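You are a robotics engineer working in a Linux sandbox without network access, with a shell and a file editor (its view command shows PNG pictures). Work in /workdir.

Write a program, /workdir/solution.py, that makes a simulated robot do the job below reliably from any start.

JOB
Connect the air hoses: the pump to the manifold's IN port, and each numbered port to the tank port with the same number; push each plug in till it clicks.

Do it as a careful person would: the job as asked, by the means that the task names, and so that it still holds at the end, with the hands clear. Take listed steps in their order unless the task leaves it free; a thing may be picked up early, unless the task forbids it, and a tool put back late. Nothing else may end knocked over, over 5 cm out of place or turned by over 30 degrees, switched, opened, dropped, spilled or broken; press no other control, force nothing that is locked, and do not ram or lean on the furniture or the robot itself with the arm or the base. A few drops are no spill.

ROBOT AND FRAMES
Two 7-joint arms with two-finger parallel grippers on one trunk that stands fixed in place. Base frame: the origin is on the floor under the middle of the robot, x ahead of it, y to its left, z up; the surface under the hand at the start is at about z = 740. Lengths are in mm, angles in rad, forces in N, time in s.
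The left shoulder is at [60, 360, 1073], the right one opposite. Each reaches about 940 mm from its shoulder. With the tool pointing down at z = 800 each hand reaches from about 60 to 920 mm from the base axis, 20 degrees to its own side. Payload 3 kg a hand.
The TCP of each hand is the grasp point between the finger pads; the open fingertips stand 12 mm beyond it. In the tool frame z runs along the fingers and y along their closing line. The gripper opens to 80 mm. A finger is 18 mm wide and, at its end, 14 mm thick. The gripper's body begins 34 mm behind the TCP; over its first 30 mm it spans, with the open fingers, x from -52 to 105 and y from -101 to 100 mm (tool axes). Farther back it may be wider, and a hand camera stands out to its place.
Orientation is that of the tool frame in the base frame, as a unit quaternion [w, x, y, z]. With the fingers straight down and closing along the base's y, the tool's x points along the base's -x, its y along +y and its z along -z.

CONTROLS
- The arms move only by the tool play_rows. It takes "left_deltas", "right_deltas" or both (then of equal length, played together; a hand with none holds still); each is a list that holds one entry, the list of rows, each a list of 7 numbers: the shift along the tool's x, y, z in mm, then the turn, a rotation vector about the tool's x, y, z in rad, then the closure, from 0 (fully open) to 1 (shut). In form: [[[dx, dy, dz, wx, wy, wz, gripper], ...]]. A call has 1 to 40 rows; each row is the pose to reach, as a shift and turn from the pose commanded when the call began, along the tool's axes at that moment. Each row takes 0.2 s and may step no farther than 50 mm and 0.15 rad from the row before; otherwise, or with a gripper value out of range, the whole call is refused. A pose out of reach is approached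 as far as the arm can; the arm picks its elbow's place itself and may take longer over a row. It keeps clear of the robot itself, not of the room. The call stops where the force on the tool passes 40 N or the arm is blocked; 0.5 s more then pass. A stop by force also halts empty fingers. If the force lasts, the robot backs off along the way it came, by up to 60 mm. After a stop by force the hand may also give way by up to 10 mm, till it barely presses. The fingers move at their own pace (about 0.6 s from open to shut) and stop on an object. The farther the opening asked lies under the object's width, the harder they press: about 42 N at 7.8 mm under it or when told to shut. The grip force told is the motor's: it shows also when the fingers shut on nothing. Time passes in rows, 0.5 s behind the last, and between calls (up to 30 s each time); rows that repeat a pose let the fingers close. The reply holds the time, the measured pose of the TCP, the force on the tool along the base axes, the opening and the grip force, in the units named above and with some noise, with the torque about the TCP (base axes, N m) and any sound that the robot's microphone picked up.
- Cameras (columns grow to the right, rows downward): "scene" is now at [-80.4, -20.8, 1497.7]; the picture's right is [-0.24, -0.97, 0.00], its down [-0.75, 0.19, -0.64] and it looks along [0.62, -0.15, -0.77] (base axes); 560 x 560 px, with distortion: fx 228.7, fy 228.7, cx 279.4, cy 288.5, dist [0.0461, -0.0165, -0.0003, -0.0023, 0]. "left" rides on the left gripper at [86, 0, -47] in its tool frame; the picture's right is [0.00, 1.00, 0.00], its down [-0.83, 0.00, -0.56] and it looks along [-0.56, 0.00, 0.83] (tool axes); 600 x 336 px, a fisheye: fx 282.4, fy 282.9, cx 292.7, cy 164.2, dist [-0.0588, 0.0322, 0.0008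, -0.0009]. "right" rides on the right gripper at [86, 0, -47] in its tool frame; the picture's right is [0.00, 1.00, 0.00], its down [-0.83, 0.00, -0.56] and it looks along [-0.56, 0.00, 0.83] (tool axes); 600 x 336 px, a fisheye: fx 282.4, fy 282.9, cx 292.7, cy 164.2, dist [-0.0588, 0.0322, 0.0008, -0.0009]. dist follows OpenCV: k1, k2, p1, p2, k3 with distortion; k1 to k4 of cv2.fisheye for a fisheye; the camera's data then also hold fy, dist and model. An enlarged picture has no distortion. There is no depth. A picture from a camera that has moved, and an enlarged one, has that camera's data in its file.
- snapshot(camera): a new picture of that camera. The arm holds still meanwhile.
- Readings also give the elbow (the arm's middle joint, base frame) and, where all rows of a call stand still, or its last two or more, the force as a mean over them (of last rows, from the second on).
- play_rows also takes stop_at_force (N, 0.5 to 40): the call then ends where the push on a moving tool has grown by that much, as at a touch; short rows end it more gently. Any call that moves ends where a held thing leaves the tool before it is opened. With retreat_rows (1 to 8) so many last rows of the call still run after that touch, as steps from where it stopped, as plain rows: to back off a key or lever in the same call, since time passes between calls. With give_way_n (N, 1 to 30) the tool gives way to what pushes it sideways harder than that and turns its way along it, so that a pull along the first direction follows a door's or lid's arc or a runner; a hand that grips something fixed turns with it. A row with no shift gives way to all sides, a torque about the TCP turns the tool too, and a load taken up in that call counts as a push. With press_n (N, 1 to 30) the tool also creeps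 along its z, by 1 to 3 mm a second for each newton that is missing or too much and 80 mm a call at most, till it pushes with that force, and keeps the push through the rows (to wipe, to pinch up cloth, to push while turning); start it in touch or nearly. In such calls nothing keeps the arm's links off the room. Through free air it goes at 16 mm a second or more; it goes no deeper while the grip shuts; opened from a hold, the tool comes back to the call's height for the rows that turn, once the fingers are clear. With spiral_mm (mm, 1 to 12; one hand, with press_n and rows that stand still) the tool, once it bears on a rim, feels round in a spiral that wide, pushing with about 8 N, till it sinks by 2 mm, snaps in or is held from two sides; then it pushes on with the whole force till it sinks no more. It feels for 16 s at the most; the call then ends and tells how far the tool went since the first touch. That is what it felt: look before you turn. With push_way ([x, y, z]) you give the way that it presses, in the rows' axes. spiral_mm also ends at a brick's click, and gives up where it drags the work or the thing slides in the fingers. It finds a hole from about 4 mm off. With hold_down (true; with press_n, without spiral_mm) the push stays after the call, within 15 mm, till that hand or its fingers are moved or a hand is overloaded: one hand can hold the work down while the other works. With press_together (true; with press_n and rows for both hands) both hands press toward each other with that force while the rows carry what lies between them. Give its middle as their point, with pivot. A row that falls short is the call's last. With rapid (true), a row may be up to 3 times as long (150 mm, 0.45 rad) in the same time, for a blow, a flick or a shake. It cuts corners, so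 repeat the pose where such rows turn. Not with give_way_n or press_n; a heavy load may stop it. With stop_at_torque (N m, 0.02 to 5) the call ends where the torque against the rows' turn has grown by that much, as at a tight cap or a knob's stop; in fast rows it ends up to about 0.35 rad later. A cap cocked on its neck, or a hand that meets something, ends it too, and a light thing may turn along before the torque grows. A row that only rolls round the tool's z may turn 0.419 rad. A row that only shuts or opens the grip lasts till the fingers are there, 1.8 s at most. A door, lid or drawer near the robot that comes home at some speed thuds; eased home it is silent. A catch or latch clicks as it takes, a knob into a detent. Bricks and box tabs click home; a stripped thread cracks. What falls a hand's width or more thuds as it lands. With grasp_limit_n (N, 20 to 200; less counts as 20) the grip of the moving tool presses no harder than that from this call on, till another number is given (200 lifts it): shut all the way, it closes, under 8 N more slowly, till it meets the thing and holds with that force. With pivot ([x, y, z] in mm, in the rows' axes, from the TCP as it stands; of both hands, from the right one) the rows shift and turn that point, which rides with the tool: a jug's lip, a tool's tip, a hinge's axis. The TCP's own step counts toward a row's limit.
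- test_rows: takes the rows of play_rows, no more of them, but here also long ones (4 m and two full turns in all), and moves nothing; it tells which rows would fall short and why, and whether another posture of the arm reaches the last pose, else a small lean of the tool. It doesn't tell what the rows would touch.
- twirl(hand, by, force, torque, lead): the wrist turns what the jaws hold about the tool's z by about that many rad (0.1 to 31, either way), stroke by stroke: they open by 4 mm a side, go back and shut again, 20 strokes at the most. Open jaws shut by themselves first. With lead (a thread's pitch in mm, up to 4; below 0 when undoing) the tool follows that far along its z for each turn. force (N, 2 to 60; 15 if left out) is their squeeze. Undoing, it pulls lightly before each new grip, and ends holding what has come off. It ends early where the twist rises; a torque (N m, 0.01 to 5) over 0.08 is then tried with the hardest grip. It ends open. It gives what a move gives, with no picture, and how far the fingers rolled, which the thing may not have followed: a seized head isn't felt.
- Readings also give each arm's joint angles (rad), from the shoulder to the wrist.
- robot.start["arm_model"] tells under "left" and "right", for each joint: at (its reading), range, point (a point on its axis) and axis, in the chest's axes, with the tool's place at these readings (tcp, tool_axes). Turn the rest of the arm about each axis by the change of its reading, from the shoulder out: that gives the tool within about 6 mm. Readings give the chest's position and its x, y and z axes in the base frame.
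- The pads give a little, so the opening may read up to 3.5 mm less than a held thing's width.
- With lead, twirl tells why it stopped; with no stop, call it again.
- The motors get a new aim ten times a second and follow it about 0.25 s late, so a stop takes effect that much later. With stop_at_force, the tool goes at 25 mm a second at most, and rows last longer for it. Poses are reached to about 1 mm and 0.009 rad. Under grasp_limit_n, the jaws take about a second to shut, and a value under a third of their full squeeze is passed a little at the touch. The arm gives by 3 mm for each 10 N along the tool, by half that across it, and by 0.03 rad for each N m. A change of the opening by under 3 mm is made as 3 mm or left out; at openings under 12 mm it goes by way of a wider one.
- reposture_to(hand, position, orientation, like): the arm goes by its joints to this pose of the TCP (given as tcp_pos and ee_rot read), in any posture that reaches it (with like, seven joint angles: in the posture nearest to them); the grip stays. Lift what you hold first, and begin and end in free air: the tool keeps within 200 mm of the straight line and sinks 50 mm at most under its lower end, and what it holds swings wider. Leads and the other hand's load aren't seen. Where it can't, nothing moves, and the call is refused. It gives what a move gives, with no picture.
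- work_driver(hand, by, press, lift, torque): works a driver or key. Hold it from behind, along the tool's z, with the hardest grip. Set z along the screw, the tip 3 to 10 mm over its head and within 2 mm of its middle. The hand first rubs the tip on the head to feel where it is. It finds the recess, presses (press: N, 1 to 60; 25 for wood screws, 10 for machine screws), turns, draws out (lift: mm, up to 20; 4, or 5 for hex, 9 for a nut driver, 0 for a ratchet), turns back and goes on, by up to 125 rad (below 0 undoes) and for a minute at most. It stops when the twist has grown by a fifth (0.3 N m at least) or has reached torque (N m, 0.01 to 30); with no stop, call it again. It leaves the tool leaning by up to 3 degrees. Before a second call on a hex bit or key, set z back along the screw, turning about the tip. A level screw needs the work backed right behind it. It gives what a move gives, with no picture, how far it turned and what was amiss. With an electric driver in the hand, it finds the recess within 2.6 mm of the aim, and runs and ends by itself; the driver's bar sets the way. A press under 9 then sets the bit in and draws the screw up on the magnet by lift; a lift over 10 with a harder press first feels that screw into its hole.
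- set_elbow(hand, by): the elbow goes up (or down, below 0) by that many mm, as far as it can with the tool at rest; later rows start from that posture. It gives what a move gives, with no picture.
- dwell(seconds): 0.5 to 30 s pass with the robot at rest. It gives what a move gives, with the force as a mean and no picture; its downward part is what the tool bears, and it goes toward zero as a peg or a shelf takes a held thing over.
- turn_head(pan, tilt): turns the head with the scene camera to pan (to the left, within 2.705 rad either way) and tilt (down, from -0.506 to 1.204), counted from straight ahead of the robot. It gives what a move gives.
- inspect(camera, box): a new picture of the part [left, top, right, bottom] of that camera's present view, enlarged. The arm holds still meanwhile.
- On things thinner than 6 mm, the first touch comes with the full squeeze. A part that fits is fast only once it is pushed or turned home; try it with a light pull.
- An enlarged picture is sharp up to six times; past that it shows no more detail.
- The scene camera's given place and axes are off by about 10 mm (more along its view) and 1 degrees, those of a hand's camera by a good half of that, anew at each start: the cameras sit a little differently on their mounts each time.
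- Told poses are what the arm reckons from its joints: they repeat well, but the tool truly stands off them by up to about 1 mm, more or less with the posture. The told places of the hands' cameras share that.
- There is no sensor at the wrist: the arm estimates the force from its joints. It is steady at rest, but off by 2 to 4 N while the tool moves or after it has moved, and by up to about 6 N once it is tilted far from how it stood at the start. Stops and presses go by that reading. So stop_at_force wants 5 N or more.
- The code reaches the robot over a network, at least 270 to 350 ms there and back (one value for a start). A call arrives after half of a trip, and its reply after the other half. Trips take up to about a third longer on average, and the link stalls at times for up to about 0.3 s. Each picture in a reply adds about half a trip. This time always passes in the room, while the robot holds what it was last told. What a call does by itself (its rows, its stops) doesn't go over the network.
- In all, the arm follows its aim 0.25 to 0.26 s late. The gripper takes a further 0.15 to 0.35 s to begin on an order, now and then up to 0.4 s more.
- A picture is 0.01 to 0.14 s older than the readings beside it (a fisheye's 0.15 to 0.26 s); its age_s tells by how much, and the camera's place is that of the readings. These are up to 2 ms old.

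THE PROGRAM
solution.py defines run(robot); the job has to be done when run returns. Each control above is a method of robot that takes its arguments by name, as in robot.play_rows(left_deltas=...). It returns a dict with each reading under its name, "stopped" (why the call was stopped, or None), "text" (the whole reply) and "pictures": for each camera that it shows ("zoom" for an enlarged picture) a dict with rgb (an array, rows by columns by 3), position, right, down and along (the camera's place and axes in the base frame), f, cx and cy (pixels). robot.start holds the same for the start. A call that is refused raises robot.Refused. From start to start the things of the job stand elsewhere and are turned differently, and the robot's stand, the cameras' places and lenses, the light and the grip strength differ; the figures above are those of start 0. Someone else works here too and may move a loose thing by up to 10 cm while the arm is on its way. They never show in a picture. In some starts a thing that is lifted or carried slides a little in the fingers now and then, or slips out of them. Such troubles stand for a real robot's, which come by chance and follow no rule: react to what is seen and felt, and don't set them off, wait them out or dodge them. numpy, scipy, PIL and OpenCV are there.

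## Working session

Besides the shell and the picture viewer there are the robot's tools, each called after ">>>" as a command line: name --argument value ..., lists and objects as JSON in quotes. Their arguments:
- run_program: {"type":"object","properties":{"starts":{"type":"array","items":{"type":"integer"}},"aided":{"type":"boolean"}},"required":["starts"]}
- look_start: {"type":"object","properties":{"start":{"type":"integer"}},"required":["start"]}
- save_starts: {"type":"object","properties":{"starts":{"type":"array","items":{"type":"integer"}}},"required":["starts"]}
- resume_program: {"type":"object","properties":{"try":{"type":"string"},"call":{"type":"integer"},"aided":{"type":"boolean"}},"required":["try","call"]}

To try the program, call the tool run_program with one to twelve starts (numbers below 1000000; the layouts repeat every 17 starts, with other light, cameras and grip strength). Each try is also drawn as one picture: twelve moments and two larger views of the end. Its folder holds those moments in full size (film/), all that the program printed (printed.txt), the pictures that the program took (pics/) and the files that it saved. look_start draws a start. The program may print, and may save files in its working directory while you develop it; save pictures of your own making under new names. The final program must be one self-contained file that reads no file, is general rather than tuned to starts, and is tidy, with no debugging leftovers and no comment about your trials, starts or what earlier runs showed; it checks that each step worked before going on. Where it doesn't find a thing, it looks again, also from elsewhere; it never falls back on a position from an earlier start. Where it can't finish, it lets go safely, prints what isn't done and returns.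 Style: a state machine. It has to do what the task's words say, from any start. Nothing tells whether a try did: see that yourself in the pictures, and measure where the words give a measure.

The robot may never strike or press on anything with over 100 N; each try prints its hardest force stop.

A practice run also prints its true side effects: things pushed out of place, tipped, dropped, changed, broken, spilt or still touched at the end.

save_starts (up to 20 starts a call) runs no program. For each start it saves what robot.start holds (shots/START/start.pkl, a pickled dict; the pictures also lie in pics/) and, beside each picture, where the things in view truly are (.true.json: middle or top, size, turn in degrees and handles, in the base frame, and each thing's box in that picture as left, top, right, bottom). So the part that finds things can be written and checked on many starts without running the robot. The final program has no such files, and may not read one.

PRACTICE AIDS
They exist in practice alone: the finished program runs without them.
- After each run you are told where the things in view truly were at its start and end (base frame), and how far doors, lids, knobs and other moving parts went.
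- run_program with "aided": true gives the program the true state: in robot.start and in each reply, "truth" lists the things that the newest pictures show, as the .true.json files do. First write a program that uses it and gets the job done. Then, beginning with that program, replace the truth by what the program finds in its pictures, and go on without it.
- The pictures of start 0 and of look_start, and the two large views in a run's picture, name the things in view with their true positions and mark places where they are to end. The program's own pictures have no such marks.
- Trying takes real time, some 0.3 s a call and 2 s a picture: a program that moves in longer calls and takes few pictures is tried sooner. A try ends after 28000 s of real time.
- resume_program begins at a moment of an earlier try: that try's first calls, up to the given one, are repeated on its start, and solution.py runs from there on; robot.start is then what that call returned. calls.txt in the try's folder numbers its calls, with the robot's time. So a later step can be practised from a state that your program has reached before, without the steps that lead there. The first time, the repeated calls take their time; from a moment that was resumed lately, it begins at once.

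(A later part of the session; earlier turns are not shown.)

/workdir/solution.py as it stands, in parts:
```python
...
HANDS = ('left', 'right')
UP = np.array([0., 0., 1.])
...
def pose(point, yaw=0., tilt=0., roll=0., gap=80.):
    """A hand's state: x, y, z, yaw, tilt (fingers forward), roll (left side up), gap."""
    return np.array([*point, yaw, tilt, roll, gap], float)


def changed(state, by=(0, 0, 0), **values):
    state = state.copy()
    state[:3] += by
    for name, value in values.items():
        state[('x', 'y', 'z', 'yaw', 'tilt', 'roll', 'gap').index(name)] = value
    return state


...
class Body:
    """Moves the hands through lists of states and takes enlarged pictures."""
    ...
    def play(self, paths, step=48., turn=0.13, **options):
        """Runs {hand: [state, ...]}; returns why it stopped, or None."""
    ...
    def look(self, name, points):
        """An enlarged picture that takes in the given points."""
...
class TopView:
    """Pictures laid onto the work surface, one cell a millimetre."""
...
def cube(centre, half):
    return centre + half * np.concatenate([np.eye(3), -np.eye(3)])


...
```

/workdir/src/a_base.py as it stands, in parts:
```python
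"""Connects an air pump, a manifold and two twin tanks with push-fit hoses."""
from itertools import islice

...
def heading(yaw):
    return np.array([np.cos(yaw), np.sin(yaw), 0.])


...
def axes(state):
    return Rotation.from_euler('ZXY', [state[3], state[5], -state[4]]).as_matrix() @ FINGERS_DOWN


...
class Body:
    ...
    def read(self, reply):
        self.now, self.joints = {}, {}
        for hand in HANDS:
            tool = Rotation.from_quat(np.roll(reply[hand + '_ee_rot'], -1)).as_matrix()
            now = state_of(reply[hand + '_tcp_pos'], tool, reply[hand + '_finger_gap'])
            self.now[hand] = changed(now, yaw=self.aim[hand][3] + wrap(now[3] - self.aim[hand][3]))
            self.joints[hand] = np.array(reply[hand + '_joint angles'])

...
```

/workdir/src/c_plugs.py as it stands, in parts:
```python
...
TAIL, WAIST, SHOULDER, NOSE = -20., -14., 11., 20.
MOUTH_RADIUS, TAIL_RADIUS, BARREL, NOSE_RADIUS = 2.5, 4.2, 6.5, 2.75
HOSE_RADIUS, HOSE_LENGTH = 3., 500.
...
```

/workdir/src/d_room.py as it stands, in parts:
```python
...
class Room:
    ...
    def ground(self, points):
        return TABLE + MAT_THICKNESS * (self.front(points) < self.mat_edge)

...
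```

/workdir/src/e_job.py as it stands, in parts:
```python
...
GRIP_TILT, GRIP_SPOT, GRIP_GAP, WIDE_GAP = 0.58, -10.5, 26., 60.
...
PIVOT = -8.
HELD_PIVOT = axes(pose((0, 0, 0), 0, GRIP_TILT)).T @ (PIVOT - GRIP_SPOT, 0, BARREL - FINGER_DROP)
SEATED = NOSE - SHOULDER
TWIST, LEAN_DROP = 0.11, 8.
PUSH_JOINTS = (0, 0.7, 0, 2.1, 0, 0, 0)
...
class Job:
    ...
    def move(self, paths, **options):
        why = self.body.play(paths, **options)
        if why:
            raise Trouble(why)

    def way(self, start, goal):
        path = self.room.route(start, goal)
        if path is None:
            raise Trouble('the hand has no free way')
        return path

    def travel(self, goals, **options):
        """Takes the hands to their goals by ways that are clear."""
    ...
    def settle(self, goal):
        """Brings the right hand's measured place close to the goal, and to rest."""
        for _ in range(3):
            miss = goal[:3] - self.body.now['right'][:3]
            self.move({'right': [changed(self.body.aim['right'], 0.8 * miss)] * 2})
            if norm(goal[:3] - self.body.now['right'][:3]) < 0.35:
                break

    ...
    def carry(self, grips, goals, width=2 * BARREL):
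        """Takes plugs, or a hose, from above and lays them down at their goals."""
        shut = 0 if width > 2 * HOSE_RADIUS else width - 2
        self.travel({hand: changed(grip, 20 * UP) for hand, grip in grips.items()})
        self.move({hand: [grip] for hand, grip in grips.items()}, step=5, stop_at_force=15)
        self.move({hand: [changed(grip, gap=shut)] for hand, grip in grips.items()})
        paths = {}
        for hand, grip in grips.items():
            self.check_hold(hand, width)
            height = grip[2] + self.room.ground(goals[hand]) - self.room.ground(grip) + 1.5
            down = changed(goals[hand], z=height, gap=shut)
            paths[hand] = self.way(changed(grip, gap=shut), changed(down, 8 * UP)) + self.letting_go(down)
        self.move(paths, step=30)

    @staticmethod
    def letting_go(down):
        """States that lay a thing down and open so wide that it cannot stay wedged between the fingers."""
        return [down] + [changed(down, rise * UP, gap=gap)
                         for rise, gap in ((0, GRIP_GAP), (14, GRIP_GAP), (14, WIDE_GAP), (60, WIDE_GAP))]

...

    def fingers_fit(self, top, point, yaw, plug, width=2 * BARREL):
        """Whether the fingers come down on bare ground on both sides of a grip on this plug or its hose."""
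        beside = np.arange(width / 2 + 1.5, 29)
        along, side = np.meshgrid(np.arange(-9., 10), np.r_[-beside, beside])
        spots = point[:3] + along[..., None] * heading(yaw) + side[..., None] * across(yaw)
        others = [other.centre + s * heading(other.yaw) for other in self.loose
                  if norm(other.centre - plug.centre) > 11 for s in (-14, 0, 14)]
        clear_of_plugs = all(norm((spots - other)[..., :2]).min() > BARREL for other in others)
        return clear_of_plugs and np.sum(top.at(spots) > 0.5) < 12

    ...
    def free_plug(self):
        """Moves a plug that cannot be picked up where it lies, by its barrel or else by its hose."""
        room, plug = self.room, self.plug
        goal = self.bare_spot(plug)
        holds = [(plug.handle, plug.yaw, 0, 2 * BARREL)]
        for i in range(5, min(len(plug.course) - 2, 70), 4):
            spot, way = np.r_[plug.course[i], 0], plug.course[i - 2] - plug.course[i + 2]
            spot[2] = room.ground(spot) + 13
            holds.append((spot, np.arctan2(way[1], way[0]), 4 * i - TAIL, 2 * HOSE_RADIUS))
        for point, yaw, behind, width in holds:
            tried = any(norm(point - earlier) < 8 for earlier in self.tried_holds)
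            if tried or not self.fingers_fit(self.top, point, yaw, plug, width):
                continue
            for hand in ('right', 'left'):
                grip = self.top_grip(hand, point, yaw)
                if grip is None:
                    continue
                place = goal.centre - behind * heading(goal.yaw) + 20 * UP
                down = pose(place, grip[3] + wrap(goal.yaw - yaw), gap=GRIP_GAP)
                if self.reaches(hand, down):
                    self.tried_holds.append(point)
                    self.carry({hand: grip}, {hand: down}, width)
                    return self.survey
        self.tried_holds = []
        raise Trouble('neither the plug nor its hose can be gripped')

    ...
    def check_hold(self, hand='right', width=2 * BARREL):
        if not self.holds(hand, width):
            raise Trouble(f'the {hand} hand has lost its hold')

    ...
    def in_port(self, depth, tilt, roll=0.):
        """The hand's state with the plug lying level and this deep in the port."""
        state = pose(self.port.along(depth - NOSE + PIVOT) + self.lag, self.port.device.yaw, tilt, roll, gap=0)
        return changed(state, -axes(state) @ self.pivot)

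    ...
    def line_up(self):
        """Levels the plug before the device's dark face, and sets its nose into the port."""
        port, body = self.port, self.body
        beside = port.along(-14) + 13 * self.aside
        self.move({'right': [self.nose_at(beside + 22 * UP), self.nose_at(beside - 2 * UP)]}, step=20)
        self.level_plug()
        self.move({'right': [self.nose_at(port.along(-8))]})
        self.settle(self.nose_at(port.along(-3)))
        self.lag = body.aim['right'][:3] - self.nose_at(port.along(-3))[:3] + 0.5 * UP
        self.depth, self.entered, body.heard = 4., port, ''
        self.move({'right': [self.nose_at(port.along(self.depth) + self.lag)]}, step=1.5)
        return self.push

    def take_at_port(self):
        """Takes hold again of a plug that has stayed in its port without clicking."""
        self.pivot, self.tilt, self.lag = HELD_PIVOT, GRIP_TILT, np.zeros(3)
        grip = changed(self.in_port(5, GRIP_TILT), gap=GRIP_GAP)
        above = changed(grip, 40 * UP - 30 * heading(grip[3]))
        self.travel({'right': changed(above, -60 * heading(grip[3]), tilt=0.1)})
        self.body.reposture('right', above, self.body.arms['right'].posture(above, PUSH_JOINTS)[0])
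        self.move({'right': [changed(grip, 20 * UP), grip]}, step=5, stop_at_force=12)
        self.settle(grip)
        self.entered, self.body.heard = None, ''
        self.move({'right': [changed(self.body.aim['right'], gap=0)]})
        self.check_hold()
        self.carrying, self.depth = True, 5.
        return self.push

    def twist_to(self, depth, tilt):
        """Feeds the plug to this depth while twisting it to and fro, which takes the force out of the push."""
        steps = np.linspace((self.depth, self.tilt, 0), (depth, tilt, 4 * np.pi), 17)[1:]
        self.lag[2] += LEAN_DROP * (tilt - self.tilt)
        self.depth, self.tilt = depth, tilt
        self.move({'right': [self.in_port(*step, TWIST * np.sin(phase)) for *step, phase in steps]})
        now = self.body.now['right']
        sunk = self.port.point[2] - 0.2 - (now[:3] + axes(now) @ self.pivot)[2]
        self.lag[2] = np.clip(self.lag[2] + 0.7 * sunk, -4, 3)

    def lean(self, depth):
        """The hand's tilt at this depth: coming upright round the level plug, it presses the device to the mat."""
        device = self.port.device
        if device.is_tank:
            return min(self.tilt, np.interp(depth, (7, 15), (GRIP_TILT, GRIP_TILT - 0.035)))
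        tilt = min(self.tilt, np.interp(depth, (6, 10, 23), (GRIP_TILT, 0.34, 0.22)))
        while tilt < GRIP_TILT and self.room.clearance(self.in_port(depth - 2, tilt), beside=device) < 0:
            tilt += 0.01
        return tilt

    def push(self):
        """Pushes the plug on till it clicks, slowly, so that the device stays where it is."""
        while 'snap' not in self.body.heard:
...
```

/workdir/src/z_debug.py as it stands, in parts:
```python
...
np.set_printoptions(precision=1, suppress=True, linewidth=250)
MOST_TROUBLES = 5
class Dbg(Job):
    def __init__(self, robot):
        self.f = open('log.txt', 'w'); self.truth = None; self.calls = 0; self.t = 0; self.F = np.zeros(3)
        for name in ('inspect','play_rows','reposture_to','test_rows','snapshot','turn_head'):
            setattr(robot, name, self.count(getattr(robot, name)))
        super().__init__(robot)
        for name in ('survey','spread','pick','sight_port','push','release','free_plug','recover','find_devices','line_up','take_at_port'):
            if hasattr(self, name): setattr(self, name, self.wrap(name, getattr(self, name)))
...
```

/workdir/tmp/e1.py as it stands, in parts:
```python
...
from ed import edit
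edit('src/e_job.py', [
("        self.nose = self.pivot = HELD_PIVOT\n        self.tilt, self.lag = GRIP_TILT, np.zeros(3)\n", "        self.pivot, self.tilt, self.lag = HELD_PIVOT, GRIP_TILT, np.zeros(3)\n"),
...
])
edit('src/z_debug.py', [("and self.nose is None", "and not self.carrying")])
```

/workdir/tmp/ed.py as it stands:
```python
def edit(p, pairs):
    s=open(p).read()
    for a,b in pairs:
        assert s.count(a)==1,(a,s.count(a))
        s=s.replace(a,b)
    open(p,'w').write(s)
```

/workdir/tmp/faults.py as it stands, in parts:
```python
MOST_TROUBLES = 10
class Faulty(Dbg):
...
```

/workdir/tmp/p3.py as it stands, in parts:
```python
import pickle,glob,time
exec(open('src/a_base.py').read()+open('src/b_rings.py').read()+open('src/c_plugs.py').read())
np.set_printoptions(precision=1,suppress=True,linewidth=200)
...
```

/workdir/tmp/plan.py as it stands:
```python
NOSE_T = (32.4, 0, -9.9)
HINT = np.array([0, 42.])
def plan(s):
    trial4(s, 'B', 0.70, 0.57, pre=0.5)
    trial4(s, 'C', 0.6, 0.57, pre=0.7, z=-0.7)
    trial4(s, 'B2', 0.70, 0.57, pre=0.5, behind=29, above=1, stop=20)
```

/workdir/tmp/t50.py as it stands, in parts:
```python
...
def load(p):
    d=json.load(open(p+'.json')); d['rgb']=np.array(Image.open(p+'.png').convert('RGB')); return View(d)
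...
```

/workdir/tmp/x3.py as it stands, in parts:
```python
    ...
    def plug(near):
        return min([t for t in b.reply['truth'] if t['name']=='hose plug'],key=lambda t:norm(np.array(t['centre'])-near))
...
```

View /workdir/tmp/m.png

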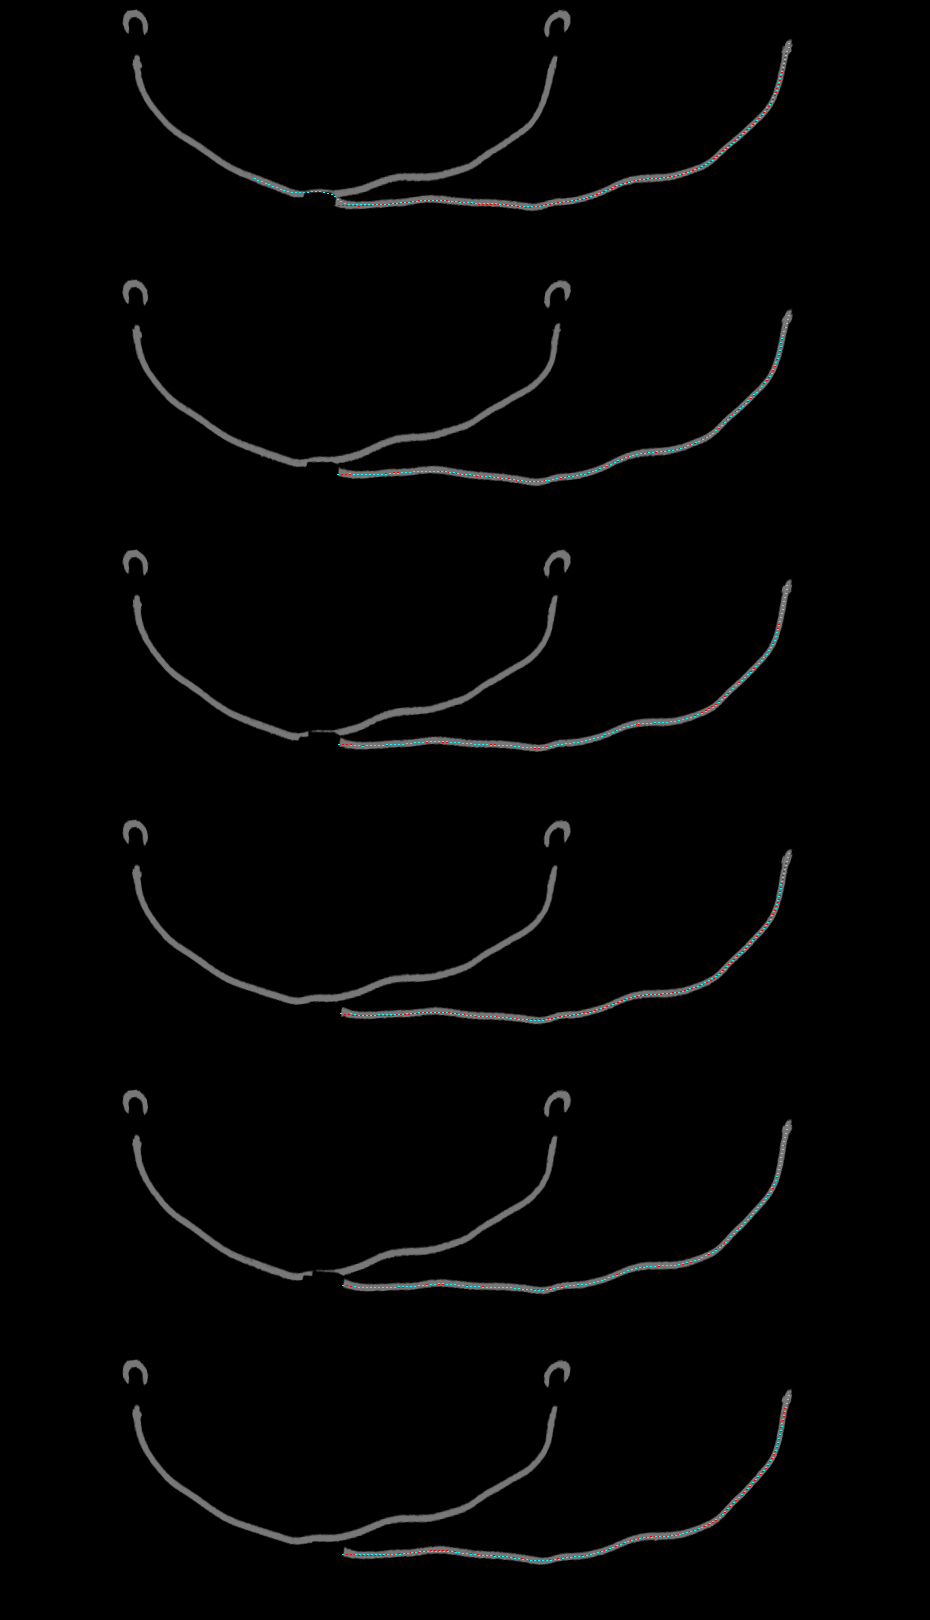

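```bash
cd /workdir && cat tmp/ex.sh; cat > tmp/x9.py <<'E'

def run(robot):
    st = robot.start
    st['pictures'] = {c: robot.snapshot(camera=c)['pictures'][c] for c in HANDS}
    if 'arm_model' not in st: st['arm_model'] = pickle.load(open('/workdir/shots/0/start.pkl', 'rb'))['arm_model']
    f = open('log.txt', 'w'); last = {}
    fn = robot.play_rows
    def g(**k):
        r = fn(**k); last.update(r); return r
    robot.play_rows = g
    b = Body(robot); top = b.now['right'].copy(); top[6] = 26
    say = lambda *a: print(*a, file=f, flush=True)
    b.play({'right': [changed(top, z=830)]})
    x = 394
    for y, z, gap in ((-330, 13, 4), (-300, 13, 0), (-270, 11.5, 4), (-240, 11.5, 0), (-210, 11.5, 2.5), (-180, 14, 0), (-150, 13, 2.5), (-120, 13, 4)):
        top = pose((x, y, 820), np.pi / 2, gap=40)
        b.play({'right': [top] * 2})
        c = np.array([x, y, 743.])
        tv = TopView([b.look('right', cube(c, 40))], c - (25, 5, 0), c + (25, 5, 0), lambda p: 740 + 0 * p[..., 0])
        w = (tv.green > 0.5).sum(1); x = x - 25 + (w * np.arange(len(w))).sum() / w.sum()
        at = changed(top, x=x, z=740 + z, gap=26)
        b.play({'right': [changed(at, 20 * UP)]})
        b.play({'right': [at]}, step=5, stop_at_force=15); F = last['right_wrist_force']; z1 = b.now['right'][2]
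        b.play({'right': [changed(at, gap=gap)]}); g1 = float(b.now['right'][6]), last['right_finger_force']
        why = b.play({'right': [changed(at, 72 * UP, gap=gap)] * 2}, step=30); g2 = float(b.now['right'][6]), last['right_finger_force']
        b.look('right', cube(b.now['right'][:3], 25))
        say(x, y, z, gap, 'z', z1, F, g1, g2, why)
        b.play({'right': [changed(at, 12 * UP, gap=gap)]}, step=20); b.play({'right': [changed(at, 1.5 * UP, gap=gap)]}, step=4, stop_at_force=10)
        b.play({'right': [changed(b.aim['right'], gap=26), changed(top, x=x)]}, step=10)
E
cat src/[a-z]_*.py tmp/x9.py > solution.py
```

```text
cd /workdir; (cat src/[a-z]_*.py; cat tmp/x8.py; cat tmp/plan.py) > solution.py; python3 -c "import ast;ast.parse(open('solution.py').read())"
```

>>> resume_program --try "047_start39" --call 347 --aided true

```text
start 39: the program ran to its end; ended at 943 s after 83 calls; force stops 0; side effects: none; picture: runs/050_start39/film.png
truly, at the start (base frame, mm): green air hose middle [678.0, -127.0, 748.0]; hose plug middle [682.0, 142.0, 751.0], turned -165.0 degrees; hose plug middle [674.0, -396.0, 752.0], turned -33.0 degrees; green air hose middle [638.0, -226.0, 748.0]; hose plug middle [642.0, 43.0, 751.0], turned -165.0 degrees; hose plug middle [634.0, -496.0, 752.0], turned -33.0 degrees; green air hose middle [602.0, -126.0, 748.0]; hose plug middle [606.0, 143.0, 751.0], turned -165.0 degrees; hose plug middle [598.0, -395.0, 751.0], turned -10.0 degrees; green air hose middle [562.0, -225.0, 748.0]; hose plug middle [566.0, 44.0, 751.0], turned -157.0 degrees; hose plug middle [559.0, -495.0, 751.0], turned -10.0 degrees; green air hose middle [526.0, -125.0, 748.0]; hose plug middle [530.0, 144.0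, 751.0], turned -156.0 degrees; hose plug middle [522.0, -394.0, 751.0], turned -10.0 degrees; green and red twin tank middle [776.0, 97.0, 822.0], turned -91.0 degrees
truly, at the end (base frame, mm): green air hose middle [632.0, -64.0, 763.0]; hose plug middle [722.0, 140.0, 787.0], turned 84.0 degrees; green air hose middle [545.0, -202.0, 748.0]; hose plug middle [604.0, 57.0, 752.0], turned 174.0 degrees; hose plug middle [540.0, -462.0, 752.0], turned 8.0 degrees; green air hose middle [449.0, -220.0, 743.0]; hose plug middle [453.0, 49.0, 747.0], turned -165.0 degrees; hose plug middle [446.0, -490.0, 747.0], turned -3.0 degrees; green air hose middle [408.0, -218.0, 743.0]; hose plug middle [398.0, 51.0, 747.0], turned 3.0 degrees; hose plug middle [401.0, -487.0, 747.0], turned -4.0 degrees; green air hose middle [340.0, -218.0, 743.0]; hose plug middle [342.0, 51.0, 747.0], turned -168.0 degrees; hose plug middle [336.0, -488.0, 747.0], turned -4.0 degrees; grey rubber mat middle [668.0, -176.0, 742.0], turned -91.0 degrees; air manifold middle [766.0, -225.0, 776.0], turned -91.0 degrees
```

```bash
cd /workdir; cut -c1-250 runs/050_start39/log.txt | head -20; python3 -c "
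from PIL import Image
import glob
fs=sorted(glob.glob('runs/050_start39/pics/*_zoom.png'))[1::2]
W=Image.new('RGB',(1280,640))
for i,f in enumerate(fs):
    W.paste(Image.open(f).resize((320,320)),((i%4)*320,(i//4)*320))
W.save('tmp/m.png')
"
```

```text
392.5 -330 13 4 z 753.1 [0.8, 0.2, 0.8] (5.2, 3.9) (5.2, 3.8) None
397.53508771929825 -300 13 0 z 753.5 [0.6, -0.4, 0.3] (4.8, 26.9) (4.8, 27.4) None
401.2805422647528 -270 11.5 4 z 752.1 [1.2, -2.2, 0.2] (5.5, 5.0) (5.5, 4.8) None
400.4384370015949 -240 11.5 0 z 752.1 [0.5, 0.5, -0.5] (4.8, 27.2) (4.8, 26.8) None
401.0246438981466 -210 11.5 2.5 z 752.2 [2.4, 0.5, -0.2] (5.2, 8.8) (5.2, 9.5) None
399.9720123191993 -180 14 0 z 754.3 [1.0, 0.3, 0.1] (5.2, 27.3) (5.2, 26.5) None
405.51918213052005 -150 13 2.5 z 753.3 [3.0, -0.5, 0.7] (5.2, 8.6) (5.2, 8.6) None
408.4603586011083 -120 13 4 z 754.0 [1.2, -0.5, 0.6] (5.5, 2.6) (5.5, 2.6) None
```

View /workdir/tmp/m.png

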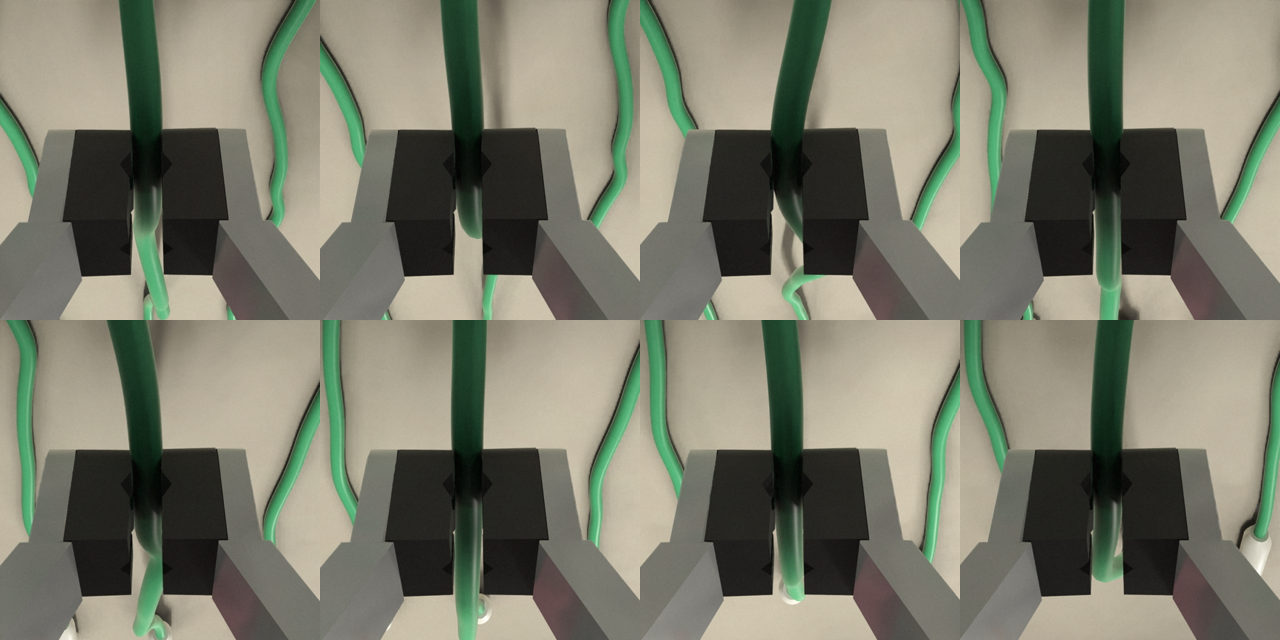

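```bash
cd /workdir && cat tmp/x8.py tmp/plan.py; cut -c1-170 runs/048_start39/log.txt | head -90; cat tmp/ed.py
```

```text
class Bench:
    def __init__(s, robot, nose, yaw=None, depth=-3):
        st = robot.start
        st['pictures'] = {c: robot.snapshot(camera=c)['pictures'][c] for c in HANDS}
        if 'arm_model' not in st: st['arm_model'] = pickle.load(open('/workdir/shots/0/start.pkl', 'rb'))['arm_model']
        s.f = open('log.txt', 'w'); s.r = st; s.robot = robot
        fn = robot.play_rows
        def g(**k):
            s.r = fn(**k); return s.r
        robot.play_rows = g
        s.b = b = Body(robot); b.aim['right'][6] = 0
        now = b.now['right']; s.yaw, s.tilt = now[3], now[4]; s.way = heading(s.yaw)
        s.nose = (Rotation.from_euler('z', 0).apply(nose)) @ axes(now)
        s.port = now[:3] + axes(now) @ s.nose - depth * s.way
        b.look('right', cube(s.port + 20 * UP, 70)); s.off = np.zeros(3); s.depth = depth
        s.go(depth); s.state('begin')
    def say(s, *a): print(*a, file=s.f, flush=True)
    def at(s, d, roll=0, yaw=0, tilt=0):
        p = pose(s.port + d * s.way + s.off, s.yaw + yaw, s.tilt + tilt, roll, gap=0); return changed(p, -axes(p) @ s.nose)
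    def go(s, d, step=1.5, hold=1):
        s.b.play({'right': [s.at(d)] * hold}, step=step); s.depth = d
    def twist(s, d, amp=0.11, rows=8, cycles=2):
        n = int(rows * cycles); d0 = s.depth
        s.b.play({'right': [s.at(d0 + (d - d0) * i / n, amp * np.sin(2 * np.pi * i / rows)) for i in range(1, n + 1)]}, turn=0.149); s.depth = d
    def state(s, *a):
        now = s.b.now['right']; s.miss = now[:3] + axes(now) @ s.nose - s.port
        T = s.r.get('truth', [])
        dev = [t for t in T if 'hose' not in t['name'] and 'mat' not in t['name'] and 'bin' not in t['name']]
        dev = min(dev, key=lambda t: norm(np.array(t['centre'][:2]) - s.port[:2] - 45 * s.way[:2] - HINT), default=None)
        pl = min([t for t in T if t['name'] == 'hose plug'], key=lambda t: norm(t['centre'] - now[:3]), default=None)
        i = lambda v: [int(x) for x in v]
        s.say(*a, round(s.depth, 1), s.miss, 'F', np.array(s.r['right_wrist_force']), dev and i(dev['centre'][:2] + [dev['yaw']]), pl and i(pl['centre'] + [pl['tilt']]), s.b.joints['right'][4:6], s.b.heard)
        return 'snap' in s.b.heard
HINT = np.zeros(2)
def run(robot):
    plan(Bench(robot, np.array(NOSE_T)))
def facts(s):
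    now = s.b.now['right']; T = s.r.get('truth', [])
    dev = [t for t in T if 'hose' not in t['name'] and 'mat' not in t['name'] and 'bin' not in t['name']]
    dev = min(dev, key=lambda t: norm(np.array(t['centre'][:2]) - s.port[:2] - 45 * s.way[:2] - HINT))
    pl = min([t for t in T if t['name'] == 'hose plug'], key=lambda t: norm(t['centre'] - now[:3]))
    s.miss = now[:3] + axes(now) @ s.nose - s.port
    yaw = np.radians(dev['yaw'] + 90); half = 37 if 'manifold' in dev['name'] else 45
    rel = (np.array(pl['centre'][:2]) - dev['centre'][:2]) @ heading(yaw)[:2] + 20 + half
    return rel, np.array(dev['centre'][:2]), pl['tilt']
def trial(s, name, step, most=12, zgain=0., z0=0., first=4, stop=7.4):
    s.off = np.array([0, 0, z0]); s.go(-3, hold=2); rel, d0, tilt = facts(s)
    s.go(first); out = []
    for k in range(40):
        step(s, k); rel, d, tilt = facts(s); s.off[2] -= zgain * s.miss[2]
        out.append('%.0f/%.0f(%d,%.1f,%.0f)' % (rel, (d - d0) @ s.way[:2], tilt - 90, s.miss[2], -s.r['right_wrist_force'][0]))
        if 'snap' in s.b.heard or rel >= stop or (d - d0) @ s.way[:2] >= most: break
    s.say(name, ' '.join(out), s.b.joints['right'][4:6], s.b.heard)
    if 'snap' in s.b.heard: raise SystemExit
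    for k in range(10):
        if facts(s)[0] < -1: break
        s.twist(s.depth - 4, cycles=1)
    rel, d, tilt = facts(s); shift = np.r_[d - d0, 0]; s.say('   out', rel, shift, tilt)
    s.port = s.port + shift; s.depth -= shift @ s.way
def wig(s, feed, fn, n, **k):
    d0 = s.depth
    s.b.play({'right': [s.at(d0 + feed * i / n, *fn(i)) for i in range(1, n + 1)]}, turn=0.44 if k else 0.149, **k); s.depth += feed
def run(robot):
    try: plan(Bench(robot, np.array(NOSE_T)))
    except SystemExit: pass
def regrip(s, tilt, behind, above):
    now = changed(s.b.now['right'], gap=0); tip = now[:3] + axes(now) @ s.nose
    s.depth = (tip - s.port) @ s.way; s.off = np.zeros(3)
    s.b.play({'right': [now, changed(now, gap=24)]}); s.state('open')
    s.tilt = tilt; s.nose = np.array([behind, 0, -above]) @ axes(pose((0, 0, 0), 0, tilt))
    goal = changed(s.at(s.depth), gap=24)
    s.b.play({'right': [goal] * 2}, step=5)
    for _ in range(2): s.b.play({'right': [changed(s.b.aim['right'], 0.8 * (goal[:3] - s.b.now['right'][:3]))] * 2})
    s.state('placed'); s.off = s.b.aim['right'][:3] - goal[:3]
    s.b.play({'right': [changed(s.b.aim['right'], gap=0)]}); s.state('shut', s.b.now['right'][6], s.off)
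def feed(s, name, step, most=8, z=None, zgain=0.6):
    rel, d0, tilt = facts(s); out = []
    for k in range(30):
        step(s, k); rel, d, tilt = facts(s); F = s.r['right_wrist_force']
        if z is not None: s.off[2] -= zgain * (s.miss[2] - z)
        out.append('%.0f/%.0f(%d,%.1f,%.0f,%.0f)' % (rel, (d - d0) @ s.way[:2], tilt - 90, s.miss[2], -F[0], F[2]))
        if 'snap' in s.b.heard or (d - d0) @ s.way[:2] >= most: break
    s.say(name, ' '.join(out), s.b.joints['right'][4:6], s.b.heard)
    if 'snap' in s.b.heard: raise SystemExit
def solve(arm, state, like, j5):
    def misfit(q):
        r = arm.state(q)
        return np.r_[r[:3] - state[:3], 200 * Rotation.from_matrix(axes(state).T @ axes(r)).as_rotvec(), 30 * (q[4] - j5), 0.01 * (q - like)]
    return least_squares(misfit, like).x
def swivel(s, j5):
    b = s.b; s.off = np.zeros(3); s.go(-8)
    back = changed(s.at(-70), 50 * UP); b.play({'right': [back]}, step=15)
    q = b.joints['right']
    for v in np.linspace(q[4], j5, 8): q = solve(b.arms['right'], s.at(0), q, v)
    def misfit(x):
        r = b.arms['right'].state(x)
        return np.r_[r[:3] - back[:3], 200 * Rotation.from_matrix(axes(back).T @ axes(r)).as_rotvec(), 0.3 * (x - q)]
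    b.reposture('right', back, least_squares(misfit, q).x)
    b.play({'right': [s.at(-12), s.at(-4)]}, step=10)
    s.say('swivel', np.round(q * 100), np.round(b.joints['right'] * 100))
def settle(s, d=-3, z=0.):
    for _ in range(3):
        s.go(d, hold=2); facts(s); s.off -= 0.8 * (s.miss - d * s.way - z * UP)
def hyst(s):
    out = []
    for r in (0.11, 0, -0.11, 0):
        s.b.play({'right': [s.at(s.depth, r)]}, turn=0.06); facts(s); out.append(np.round(np.r_[(s.miss - s.depth * s.way) * 10, 1000 * (s.b.now['right'][3:6] - s.b.aim['right'][3:6])]).astype(int))
    s.say('   hyst', *out)
def trial2(s, name, step, most=4, zgain=0.6, stop=6.7):
    settle(s, z=0.6); hyst(s); settle(s, z=0.6); rel, d0, tilt = facts(s)
    s.go(4); out = []
    for k in range(40):
        step(s, k); rel, d, tilt = facts(s); s.off[2] -= zgain * s.miss[2]
        out.append('%.1f/%.0f(%d,y%.1f,z%.1f,l%.1f,F%.0f)' % (rel, (d - d0) @ s.way[:2], tilt - 90, s.miss[1], s.miss[2], s.depth + s.off[0] - s.miss[0], -s.r['right_wrist_force'][0]))
        if 'snap' in s.b.heard or rel >= stop or (d - d0) @ s.way[:2] >= most: break
    s.say(name, ' '.join(out), np.round(100 * s.b.joints['right']), s.b.heard)
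    if 'snap' in s.b.heard: raise SystemExit
    for k in range(10):
        if facts(s)[0] < -1: break
        s.twist(s.depth - 3, cycles=1); facts(s); s.off[2] -= zgain * s.miss[2]
    rel, d, tilt = facts(s); shift = np.r_[d - d0, 0]; s.say('   out', rel, shift, tilt)
    s.port = s.port + shift; s.depth -= shift @ s.way
def tip(s, by):
    a = axes(pose((0, 0, 0), s.yaw, s.tilt)); g = s.nose - 28 * s.way @ a
    s.tilt -= by; s.nose = g + 28 * s.way @ axes(pose((0, 0, 0), s.yaw, s.tilt))
def trial3(s, name, feed, rate, most=5, zgain=0.7, stop=6.7, z=0., pre=0.):
    settle(s, z=0.3); rel, d0, tilt = facts(s); z0 = s.off[2]
    s.go(4); s.twist(6, cycles=1); out = []
    tip(s, pre); s.off[2] -= 25 * pre
    for k in range(16):
        tip(s, rate); s.twist(s.depth + feed, cycles=1); rel, d, tilt = facts(s); s.off[2] -= zgain * (s.miss[2] - z); F = s.r['right_wrist_force']
        out.append('%.0f/%.0f(%d,z%.1f,o%.1f,l%.1f,F%.0f,%.0f)' % (rel, (d - d0) @ s.way[:2], tilt - 90, s.miss[2], s.off[2] - z0, s.depth + s.off[0] - s.miss[0], -F[0], F[2]))
        if 'snap' in s.b.heard or rel >= stop or (d - d0) @ s.way[:2] >= most: break
    s.say(name, ' '.join(out), round(s.tilt, 2), s.b.heard)
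    if 'snap' in s.b.heard: raise SystemExit
    for k in range(10):
        if facts(s)[0] < -1: break
        s.twist(s.depth - 3, cycles=1); facts(s); s.off[2] -= zgain * s.miss[2]
    rel, d, tilt = facts(s); shift = np.r_[d - d0, 0]; s.say('   out', rel, shift, tilt)
    s.port = s.port + shift; s.depth -= shift @ s.way
def tw(s, d, tilt, bias=0.):
    d0, t0 = s.depth, s.tilt; rows = []
    for i in range(1, 17):
        tip(s, (t0 - tilt) / 16); rows.append(s.at(d0 + (d - d0) * i / 16, bias + 0.11 * np.sin(np.pi * i / 4)))
    s.b.play({'right': rows}); s.depth = d
def trial4(s, name, t0, t1, behind=31, above=3, drop=8, pre=0., z=-0.2, zgain=0.7, most=6, stop=7.2, feed=1.1, calls=6, bias=0.):
    settle(s, z=0.4); rel, d0, tilt = facts(s); s.go(4); out = []
    for d in (6, 7.3):
        tw(s, d, s.tilt); rel, _, tilt = facts(s); s.off[2] -= 0.7 * (s.miss[2] + 0.2)
    if behind: regrip(s, t0, behind, above); s.off += s.b.now['right'][:3] * 0
    z0 = s.off[2]; s.off[2] -= pre
    for k in range(16):
        t = np.interp(k + 1, (0, calls), (t0, t1)); s.off[2] += drop * (t - s.tilt)
        tw(s, s.depth + (feed if k or not behind else 2.5), t, bias); rel, d, tilt = facts(s); s.off[2] -= zgain * (s.miss[2] - z); F = s.r['right_wrist_force']
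        out.append('%.0f/%.0f/%.1f(%d,z%.1f,o%.1f,F%.0f,%.0f)' % (rel, (d - d0) @ s.way[:2], s.miss[0], tilt - 90, s.miss[2], s.off[2] - z0, -F[0], F[2]))
        if 'snap' in s.b.heard or rel >= stop or (d - d0) @ s.way[:2] >= most: break
    s.say(name, ' '.join(out), s.b.heard)
    if 'snap' in s.b.heard: raise SystemExit
    for k in range(10):
        if facts(s)[0] < -1: break
        s.twist(s.depth - 3, cycles=1); facts(s); s.off[2] -= 0.7 * s.miss[2]
    rel, d, tilt = facts(s); shift = np.r_[d - d0, 0]; s.say('   out', rel, shift, tilt)
    s.port = s.port + shift; s.depth -= shift @ s.way
NOSE_T = (32.4, 0, -9.9)
HINT = np.array([0, 42.])
def plan(s):
    trial4(s, 'B', 0.70, 0.57, pre=0.5)
    trial4(s, 'C', 0.6, 0.57, pre=0.7, z=-0.7)
    trial4(s, 'B2', 0.70, 0.57, pre=0.5, behind=29, above=1, stop=20)
begin -3 [-3.  0.  0.] F [ 0.2 -1.8 -0.6] [769, -453, -91] [699, -495, 788, 90] [-0.1 -0.3] 
open 5.9 [ 6.   0.1 -0.3] F [-0.1 -1.2  1. ] [769, -453, -91] [707, -494, 787, 91] [-0.1 -0.2] 
placed 5.9 [5.9 0.3 0.5] F [ 0.3 -0.2 -1. ] [769, -453, -91] [707, -494, 787, 91] [-0.1 -0.4] 
shut 11.8 [-0.3  0.2  0.2] 5.9 [ 5.9 -0.   0.3] F [ 0.3 -1.1 -1. ] [769, -453, -91] [707, -494, 786, 91] [-0.1 -0.4] 
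B 5/0/6.3(1,z0.6,o-1.2,F8,3) 5/0/7.4(5,z-1.1,o-0.7,F8,0) 5/1/8.1(4,z-0.9,o-0.4,F7,2) 5/1/8.6(3,z-0.6,o-0.3,F11,1) 6/1/9.7(3,z-0.4,o-0.3,F10,1) 8/1/11.2(2,z-0.1,o-0.6,F10,
   out -1.6244393268938921 [-10.  -4.   0.] 93
open 8.0 [8.9 0.2 0.2] F [ 0.6 -0.5 -1.7] [764, -461, -95] [699, -498, 786, 92] [-0.4 -0.2] 
placed 8.0 [ 8.3 -0.8 -0.7] F [ 1.1  0.5 -0.1] [764, -461, -95] [699, -498, 786, 92] [-0.4 -0.3] 
shut 11.8 [-0.1 -0.8 -0.5] 8.0 [ 8.3 -0.9 -0.8] F [ 1.   0.2 -0.1] [764, -461, -95] [699, -499, 786, 92] [-0.4 -0.3] 
C 3/4/8.6(3,z-1.0,o-0.5,F7,0) 4/4/9.3(3,z-1.4,o-0.1,F8,1) 6/4/10.1(3,z-1.5,o0.4,F6,-2) 5/5/10.9(3,z-1.5,o0.9,F8,-0) 6/5/12.5(3,z-1.3,o1.3,F9,-2) 6/6/13.7(3,z-1.3,o1.6,F6,
   out -1.1605761068824876 [-9. -6.  0.] 89
open 7.2 [ 7.8 -1.3 -0. ] F [ 0.7 -0.4 -0.7] [755, -468, -95] [689, -504, 787, 90] [-0.7 -0.3] 
placed 7.2 [ 7.   0.3 -0.6] F [ 0.6 -0.3 -0.4] [755, -468, -95] [689, -504, 787, 90] [-0.6 -0.5] 
shut 11.8 [-0.7 -0.6  0.5] 7.2 [ 7.2 -1.7 -0.3] F [ 0.5 -2.8 -0.6] [755, -468, -95] [689, -505, 787, 90] [-0.6 -0.5] 
B2 3/4/7.7(0,z0.2,o-0.9,F6,4) 4/4/8.7(0,z-0.2,o-1.1,F6,2) 4/4/9.8(2,z-1.2,o-0.6,F6,2) 5/4/10.3(1,z-1.2,o-0.1,F8,2) 5/4/11.1(1,z-1.2,o0.5,F8,-2) 6/5/12.9(1,z-1.0,o0.8,F8,-
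   out -1.7980875045608258 [-8. -4.  0.] 88
def edit(p, pairs):
    s=open(p).read()
    for a,b in pairs:
        assert s.count(a)==1,(a,s.count(a))
        s=s.replace(a,b)
    open(p,'w').write(s)
```

```bash
cd /workdir && cp -r src tmp/src_047 && cat > tmp/e51.py <<'E'
import sys; sys.path.insert(0,'tmp')
from ed import edit
edit('src/e_job.py',[
("""SEATED = NOSE - SHOULDER
""","""# The hand's tilt, and the pivot as seen from the hand, for a plug that is taken deep between the pads.
DEEP_TILT, DEEP_PIVOT = 0.66, np.array([3., 0., -3.])
SEATED = NOSE - SHOULDER
"""),
("""        shut = 0 if width > 2 * HOSE_RADIUS else width - 2
        self.travel({hand: changed(grip, 20 * UP) for hand, grip in grips.items()})
        self.move({hand: [grip] for hand, grip in grips.items()}, step=5, stop_at_force=15)
        self.move({hand: [changed(grip, gap=shut)] for hand, grip in grips.items()})
        paths = {}
        for hand, grip in grips.items():
            self.check_hold(hand, width)
            height = grip[2] + self.room.ground(goals[hand]) - self.room.ground(grip) + 1.5
            down = changed(goals[hand], z=height, gap=shut)
            paths[hand] = self.way(changed(grip, gap=shut), changed(down, 8 * UP)) + self.letting_go(down)
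        self.move(paths, step=30)
""","""        body, room = self.body, self.room
        self.travel({hand: changed(grip, 20 * UP) for hand, grip in grips.items()})
        self.move({hand: [grip] for hand, grip in grips.items()}, step=5, stop_at_force=15)
        self.move({hand: [changed(grip, gap=0)] for hand, grip in grips.items()})
        downs = {}
        for hand, grip in grips.items():
            self.check_hold(hand, width)
            downs[hand] = changed(goals[hand], z=grip[2] + room.ground(goals[hand]) - room.ground(grip) + 1.5, gap=0)
        self.move({hand: self.way(body.aim[hand], changed(down, 10 * UP)) for hand, down in downs.items()}, step=30)
        body.play({hand: [down] for hand, down in downs.items()}, step=4, stop_at_force=12)
        self.move({hand: self.letting_go(body.aim[hand]) for hand in grips}, step=30)
"""),
("""    def fingers_fit(self, top, point, yaw, plug, width=2 * BARREL):
""","""    def fingers_fit(self, top, point, yaw, plug, width=2 * BARREL, spare=0):
"""),
("np.arange(width / 2 + 1.5, 29)","np.arange(width / 2 + 1.5, 29 + spare)"),
("""        holds = [(plug.handle, plug.yaw, 0, 2 * BARREL)]
        for i in range(5, min(len(plug.course) - 2, 70), 4):
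""","""        holds = [(plug.handle, plug.yaw, 0, 2 * BARREL, 0)]
        for spare, i in product((12, 0), range(5, min(len(plug.course) - 2, 60), 4)):
"""),
("4 * i - TAIL, 2 * HOSE_RADIUS))\n        for point, yaw, behind, width in holds:","4 * i - TAIL, 2 * HOSE_RADIUS, spare))\n        for point, yaw, behind, width, spare in holds:"),
("self.fingers_fit(self.top, point, yaw, plug, width):","self.fingers_fit(self.top, point, yaw, plug, width, spare):"),
("""self.lag)]}, step=1.5)
        return self.push
""","""self.lag)]}, step=1.5)
        return self.regrip
"""),
("""        self.carrying, self.depth = True, 5.
        return self.push
""","""        self.carrying, self.depth = True, 5.
        return self.regrip

    def regrip(self):
        \"\"\"At a tank where the wrist is stretched, rests the plug in its port and takes it deeper between the pads.\"\"\"
        port, body = self.port, self.body
        if not port.device.is_tank or body.joints['right'][5] > 0.05:
            return self.push
        for depth in (6, 7.3):
            self.twist_to(depth, self.tilt)
        self.check_hold()
        now = changed(body.now['right'], gap=0)
        self.depth = (now[:3] + axes(now) @ self.pivot - port.point) @ heading(port.device.yaw) + NOSE - PIVOT
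        self.carrying, self.tilt, self.lag = False, DEEP_TILT, np.zeros(3)
        self.pivot = DEEP_PIVOT @ axes(pose((0, 0, 0), 0, DEEP_TILT)) + (0, self.pivot[1], 0)
        grip = changed(self.in_port(self.depth, DEEP_TILT), gap=GRIP_GAP)
        self.move({'right': [now, changed(now, gap=GRIP_GAP)]})
        self.move({'right': [grip] * 2}, step=5)
        self.settle(grip)
        self.lag = body.aim['right'][:3] - grip[:3]
        self.move({'right': [changed(body.aim['right'], gap=0)]})
        self.check_hold()
        self.carrying = True
        return self.push
"""),
("""            return min(self.tilt, np.interp(depth, (7, 15), (GRIP_TILT, GRIP_TILT - 0.035)))
""","""            return min(self.tilt, max(GRIP_TILT - 0.03, self.tilt - 0.015 * (depth > 8.5)))
"""),
])
edit('src/a_base.py',[("import islice","import islice, product")])
edit('src/z_debug.py',[("'line_up','take_at_port')","'line_up','take_at_port','regrip')"),("MOST_TROUBLES = 5","MOST_TROUBLES = 10")])
E
python3 tmp/e51.py && ./mk.sh && grep -n "def lean" -A12 src/e_job.py; cat tmp/sum.py; for s in 38 34 39; do python3 - <<E
import re
L=open('runs/047_start$s/log.txt').read().split('\n')
for i,l in enumerate(L):
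    if l.startswith('>> push') and 'tank' in l: print($s,l, L[i+1][-22:], '...', [x for x in L[i+1:i+30] if x.startswith(('>>','!!'))][0][:30])
E
done
```

```text
559:    def lean(self, depth):
560-        """The hand's tilt at this depth: coming upright round the level plug, it presses the device to the mat."""
561-        device = self.port.device
562-        if device.is_tank:
563-            return min(self.tilt, max(GRIP_TILT - 0.03, self.tilt - 0.015 * (depth > 8.5)))
564-        tilt = min(self.tilt, np.interp(depth, (6, 10, 23), (GRIP_TILT, 0.34, 0.22)))
565-        while tilt < GRIP_TILT and self.room.clearance(self.in_port(depth - 2, tilt), beside=device) < 0:
566-            tilt += 0.01
567-        return tilt
568-
569-    def push(self):
570-        """Pushes the plug on till it clicks, slowly, so that the device stays where it is."""
571-        while 'snap' not in self.body.heard:
import sys, glob
for d in sorted(glob.glob(f'/workdir/runs/{sys.argv[1]}_start*')):
    print('==', d[-11:]); L=open(d+'/log.txt').read().splitlines(); i=0
    while i<len(L):
        if L[i].startswith('>> push'):
            h=L[i]; j=i+1
            while j<len(L) and L[j].startswith('      '): j+=1
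            rows=L[i+1:j]; first=rows[0].split('[[')[1].split(']]')[0] if rows and '[[' in rows[0] else ''
            print(h[8:].ljust(30), len(rows), '|', first.replace('.0',''), '|', rows[-1][5:130].replace('.0,',',') if rows else '', '|', L[j][:30] if j<len(L) and L[j].startswith('!!') else '')
            i=j
        else:
            if L[i].startswith('!!') or 'STOP' in L[i] or 'HEARD' in L[i]: print('   ', L[i][:150])
            i+=1
38 >> push 140 280.7 left tank 42.0 89.0]] [89] [0.  0.4]  ... >> release 149 317.4
38 >> push 179 366.7 right tank -42.0 .0]] [90] [-0.  -0.2]  ... >> release 187 399.4
38 >> push 288 599.3 left tank -42.0 90.0]] [89] [0.  0.2]  ... >> release 295 628.1
38 >> push 323 674.5 right tank 42.0 .0]] [92] [-0.1 -0.2]  ... >> release 332 711.2
34 >> push 138 270.3 left tank 42.0 90.0]] [89] [0.  0.4]  ... >> release 146 302.7
34 >> push 176 349.7 right tank -42.0 .0]] [91] [-0.1 -0.2]  ... >> release 184 381.9
34 >> push 283 567.0 left tank -42.0 91.0]] [89] [0.1 0.2]  ... >> release 290 595.0
34 >> push 317 638.7 right tank 42.0 .0]] [89] [-0.1 -0.2]  ... >> release 328 682.9
39 >> push 146 285.5 left tank 42.0 91.0]] [88] [0.  0.4]  ... >> release 153 314.1
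39 >> push 183 363.8 right tank -42.0 .0]] [90] [-0.1 -0.2]  ... !! Trouble('the plug did not c
39 >> push 244 541.4 right tank -42.0 .0]] [90] [-0.1 -0.2]  ... !! Trouble('the plug did not c
39 >> push 317 742.9 right tank -42.0 .0]] [88] [-0.1 -0.2]  ... >> release 332 804.2
39 >> push 523 1155.4 left tank -42.0 91.0]] [88] [0.  0.2]  ... >> release 531 1188.2
39 >> push 558 1233.1 right tank 42.0 .0]] [93] [-0.1 -0.2]  ... !! Trouble('the plug did not c
```

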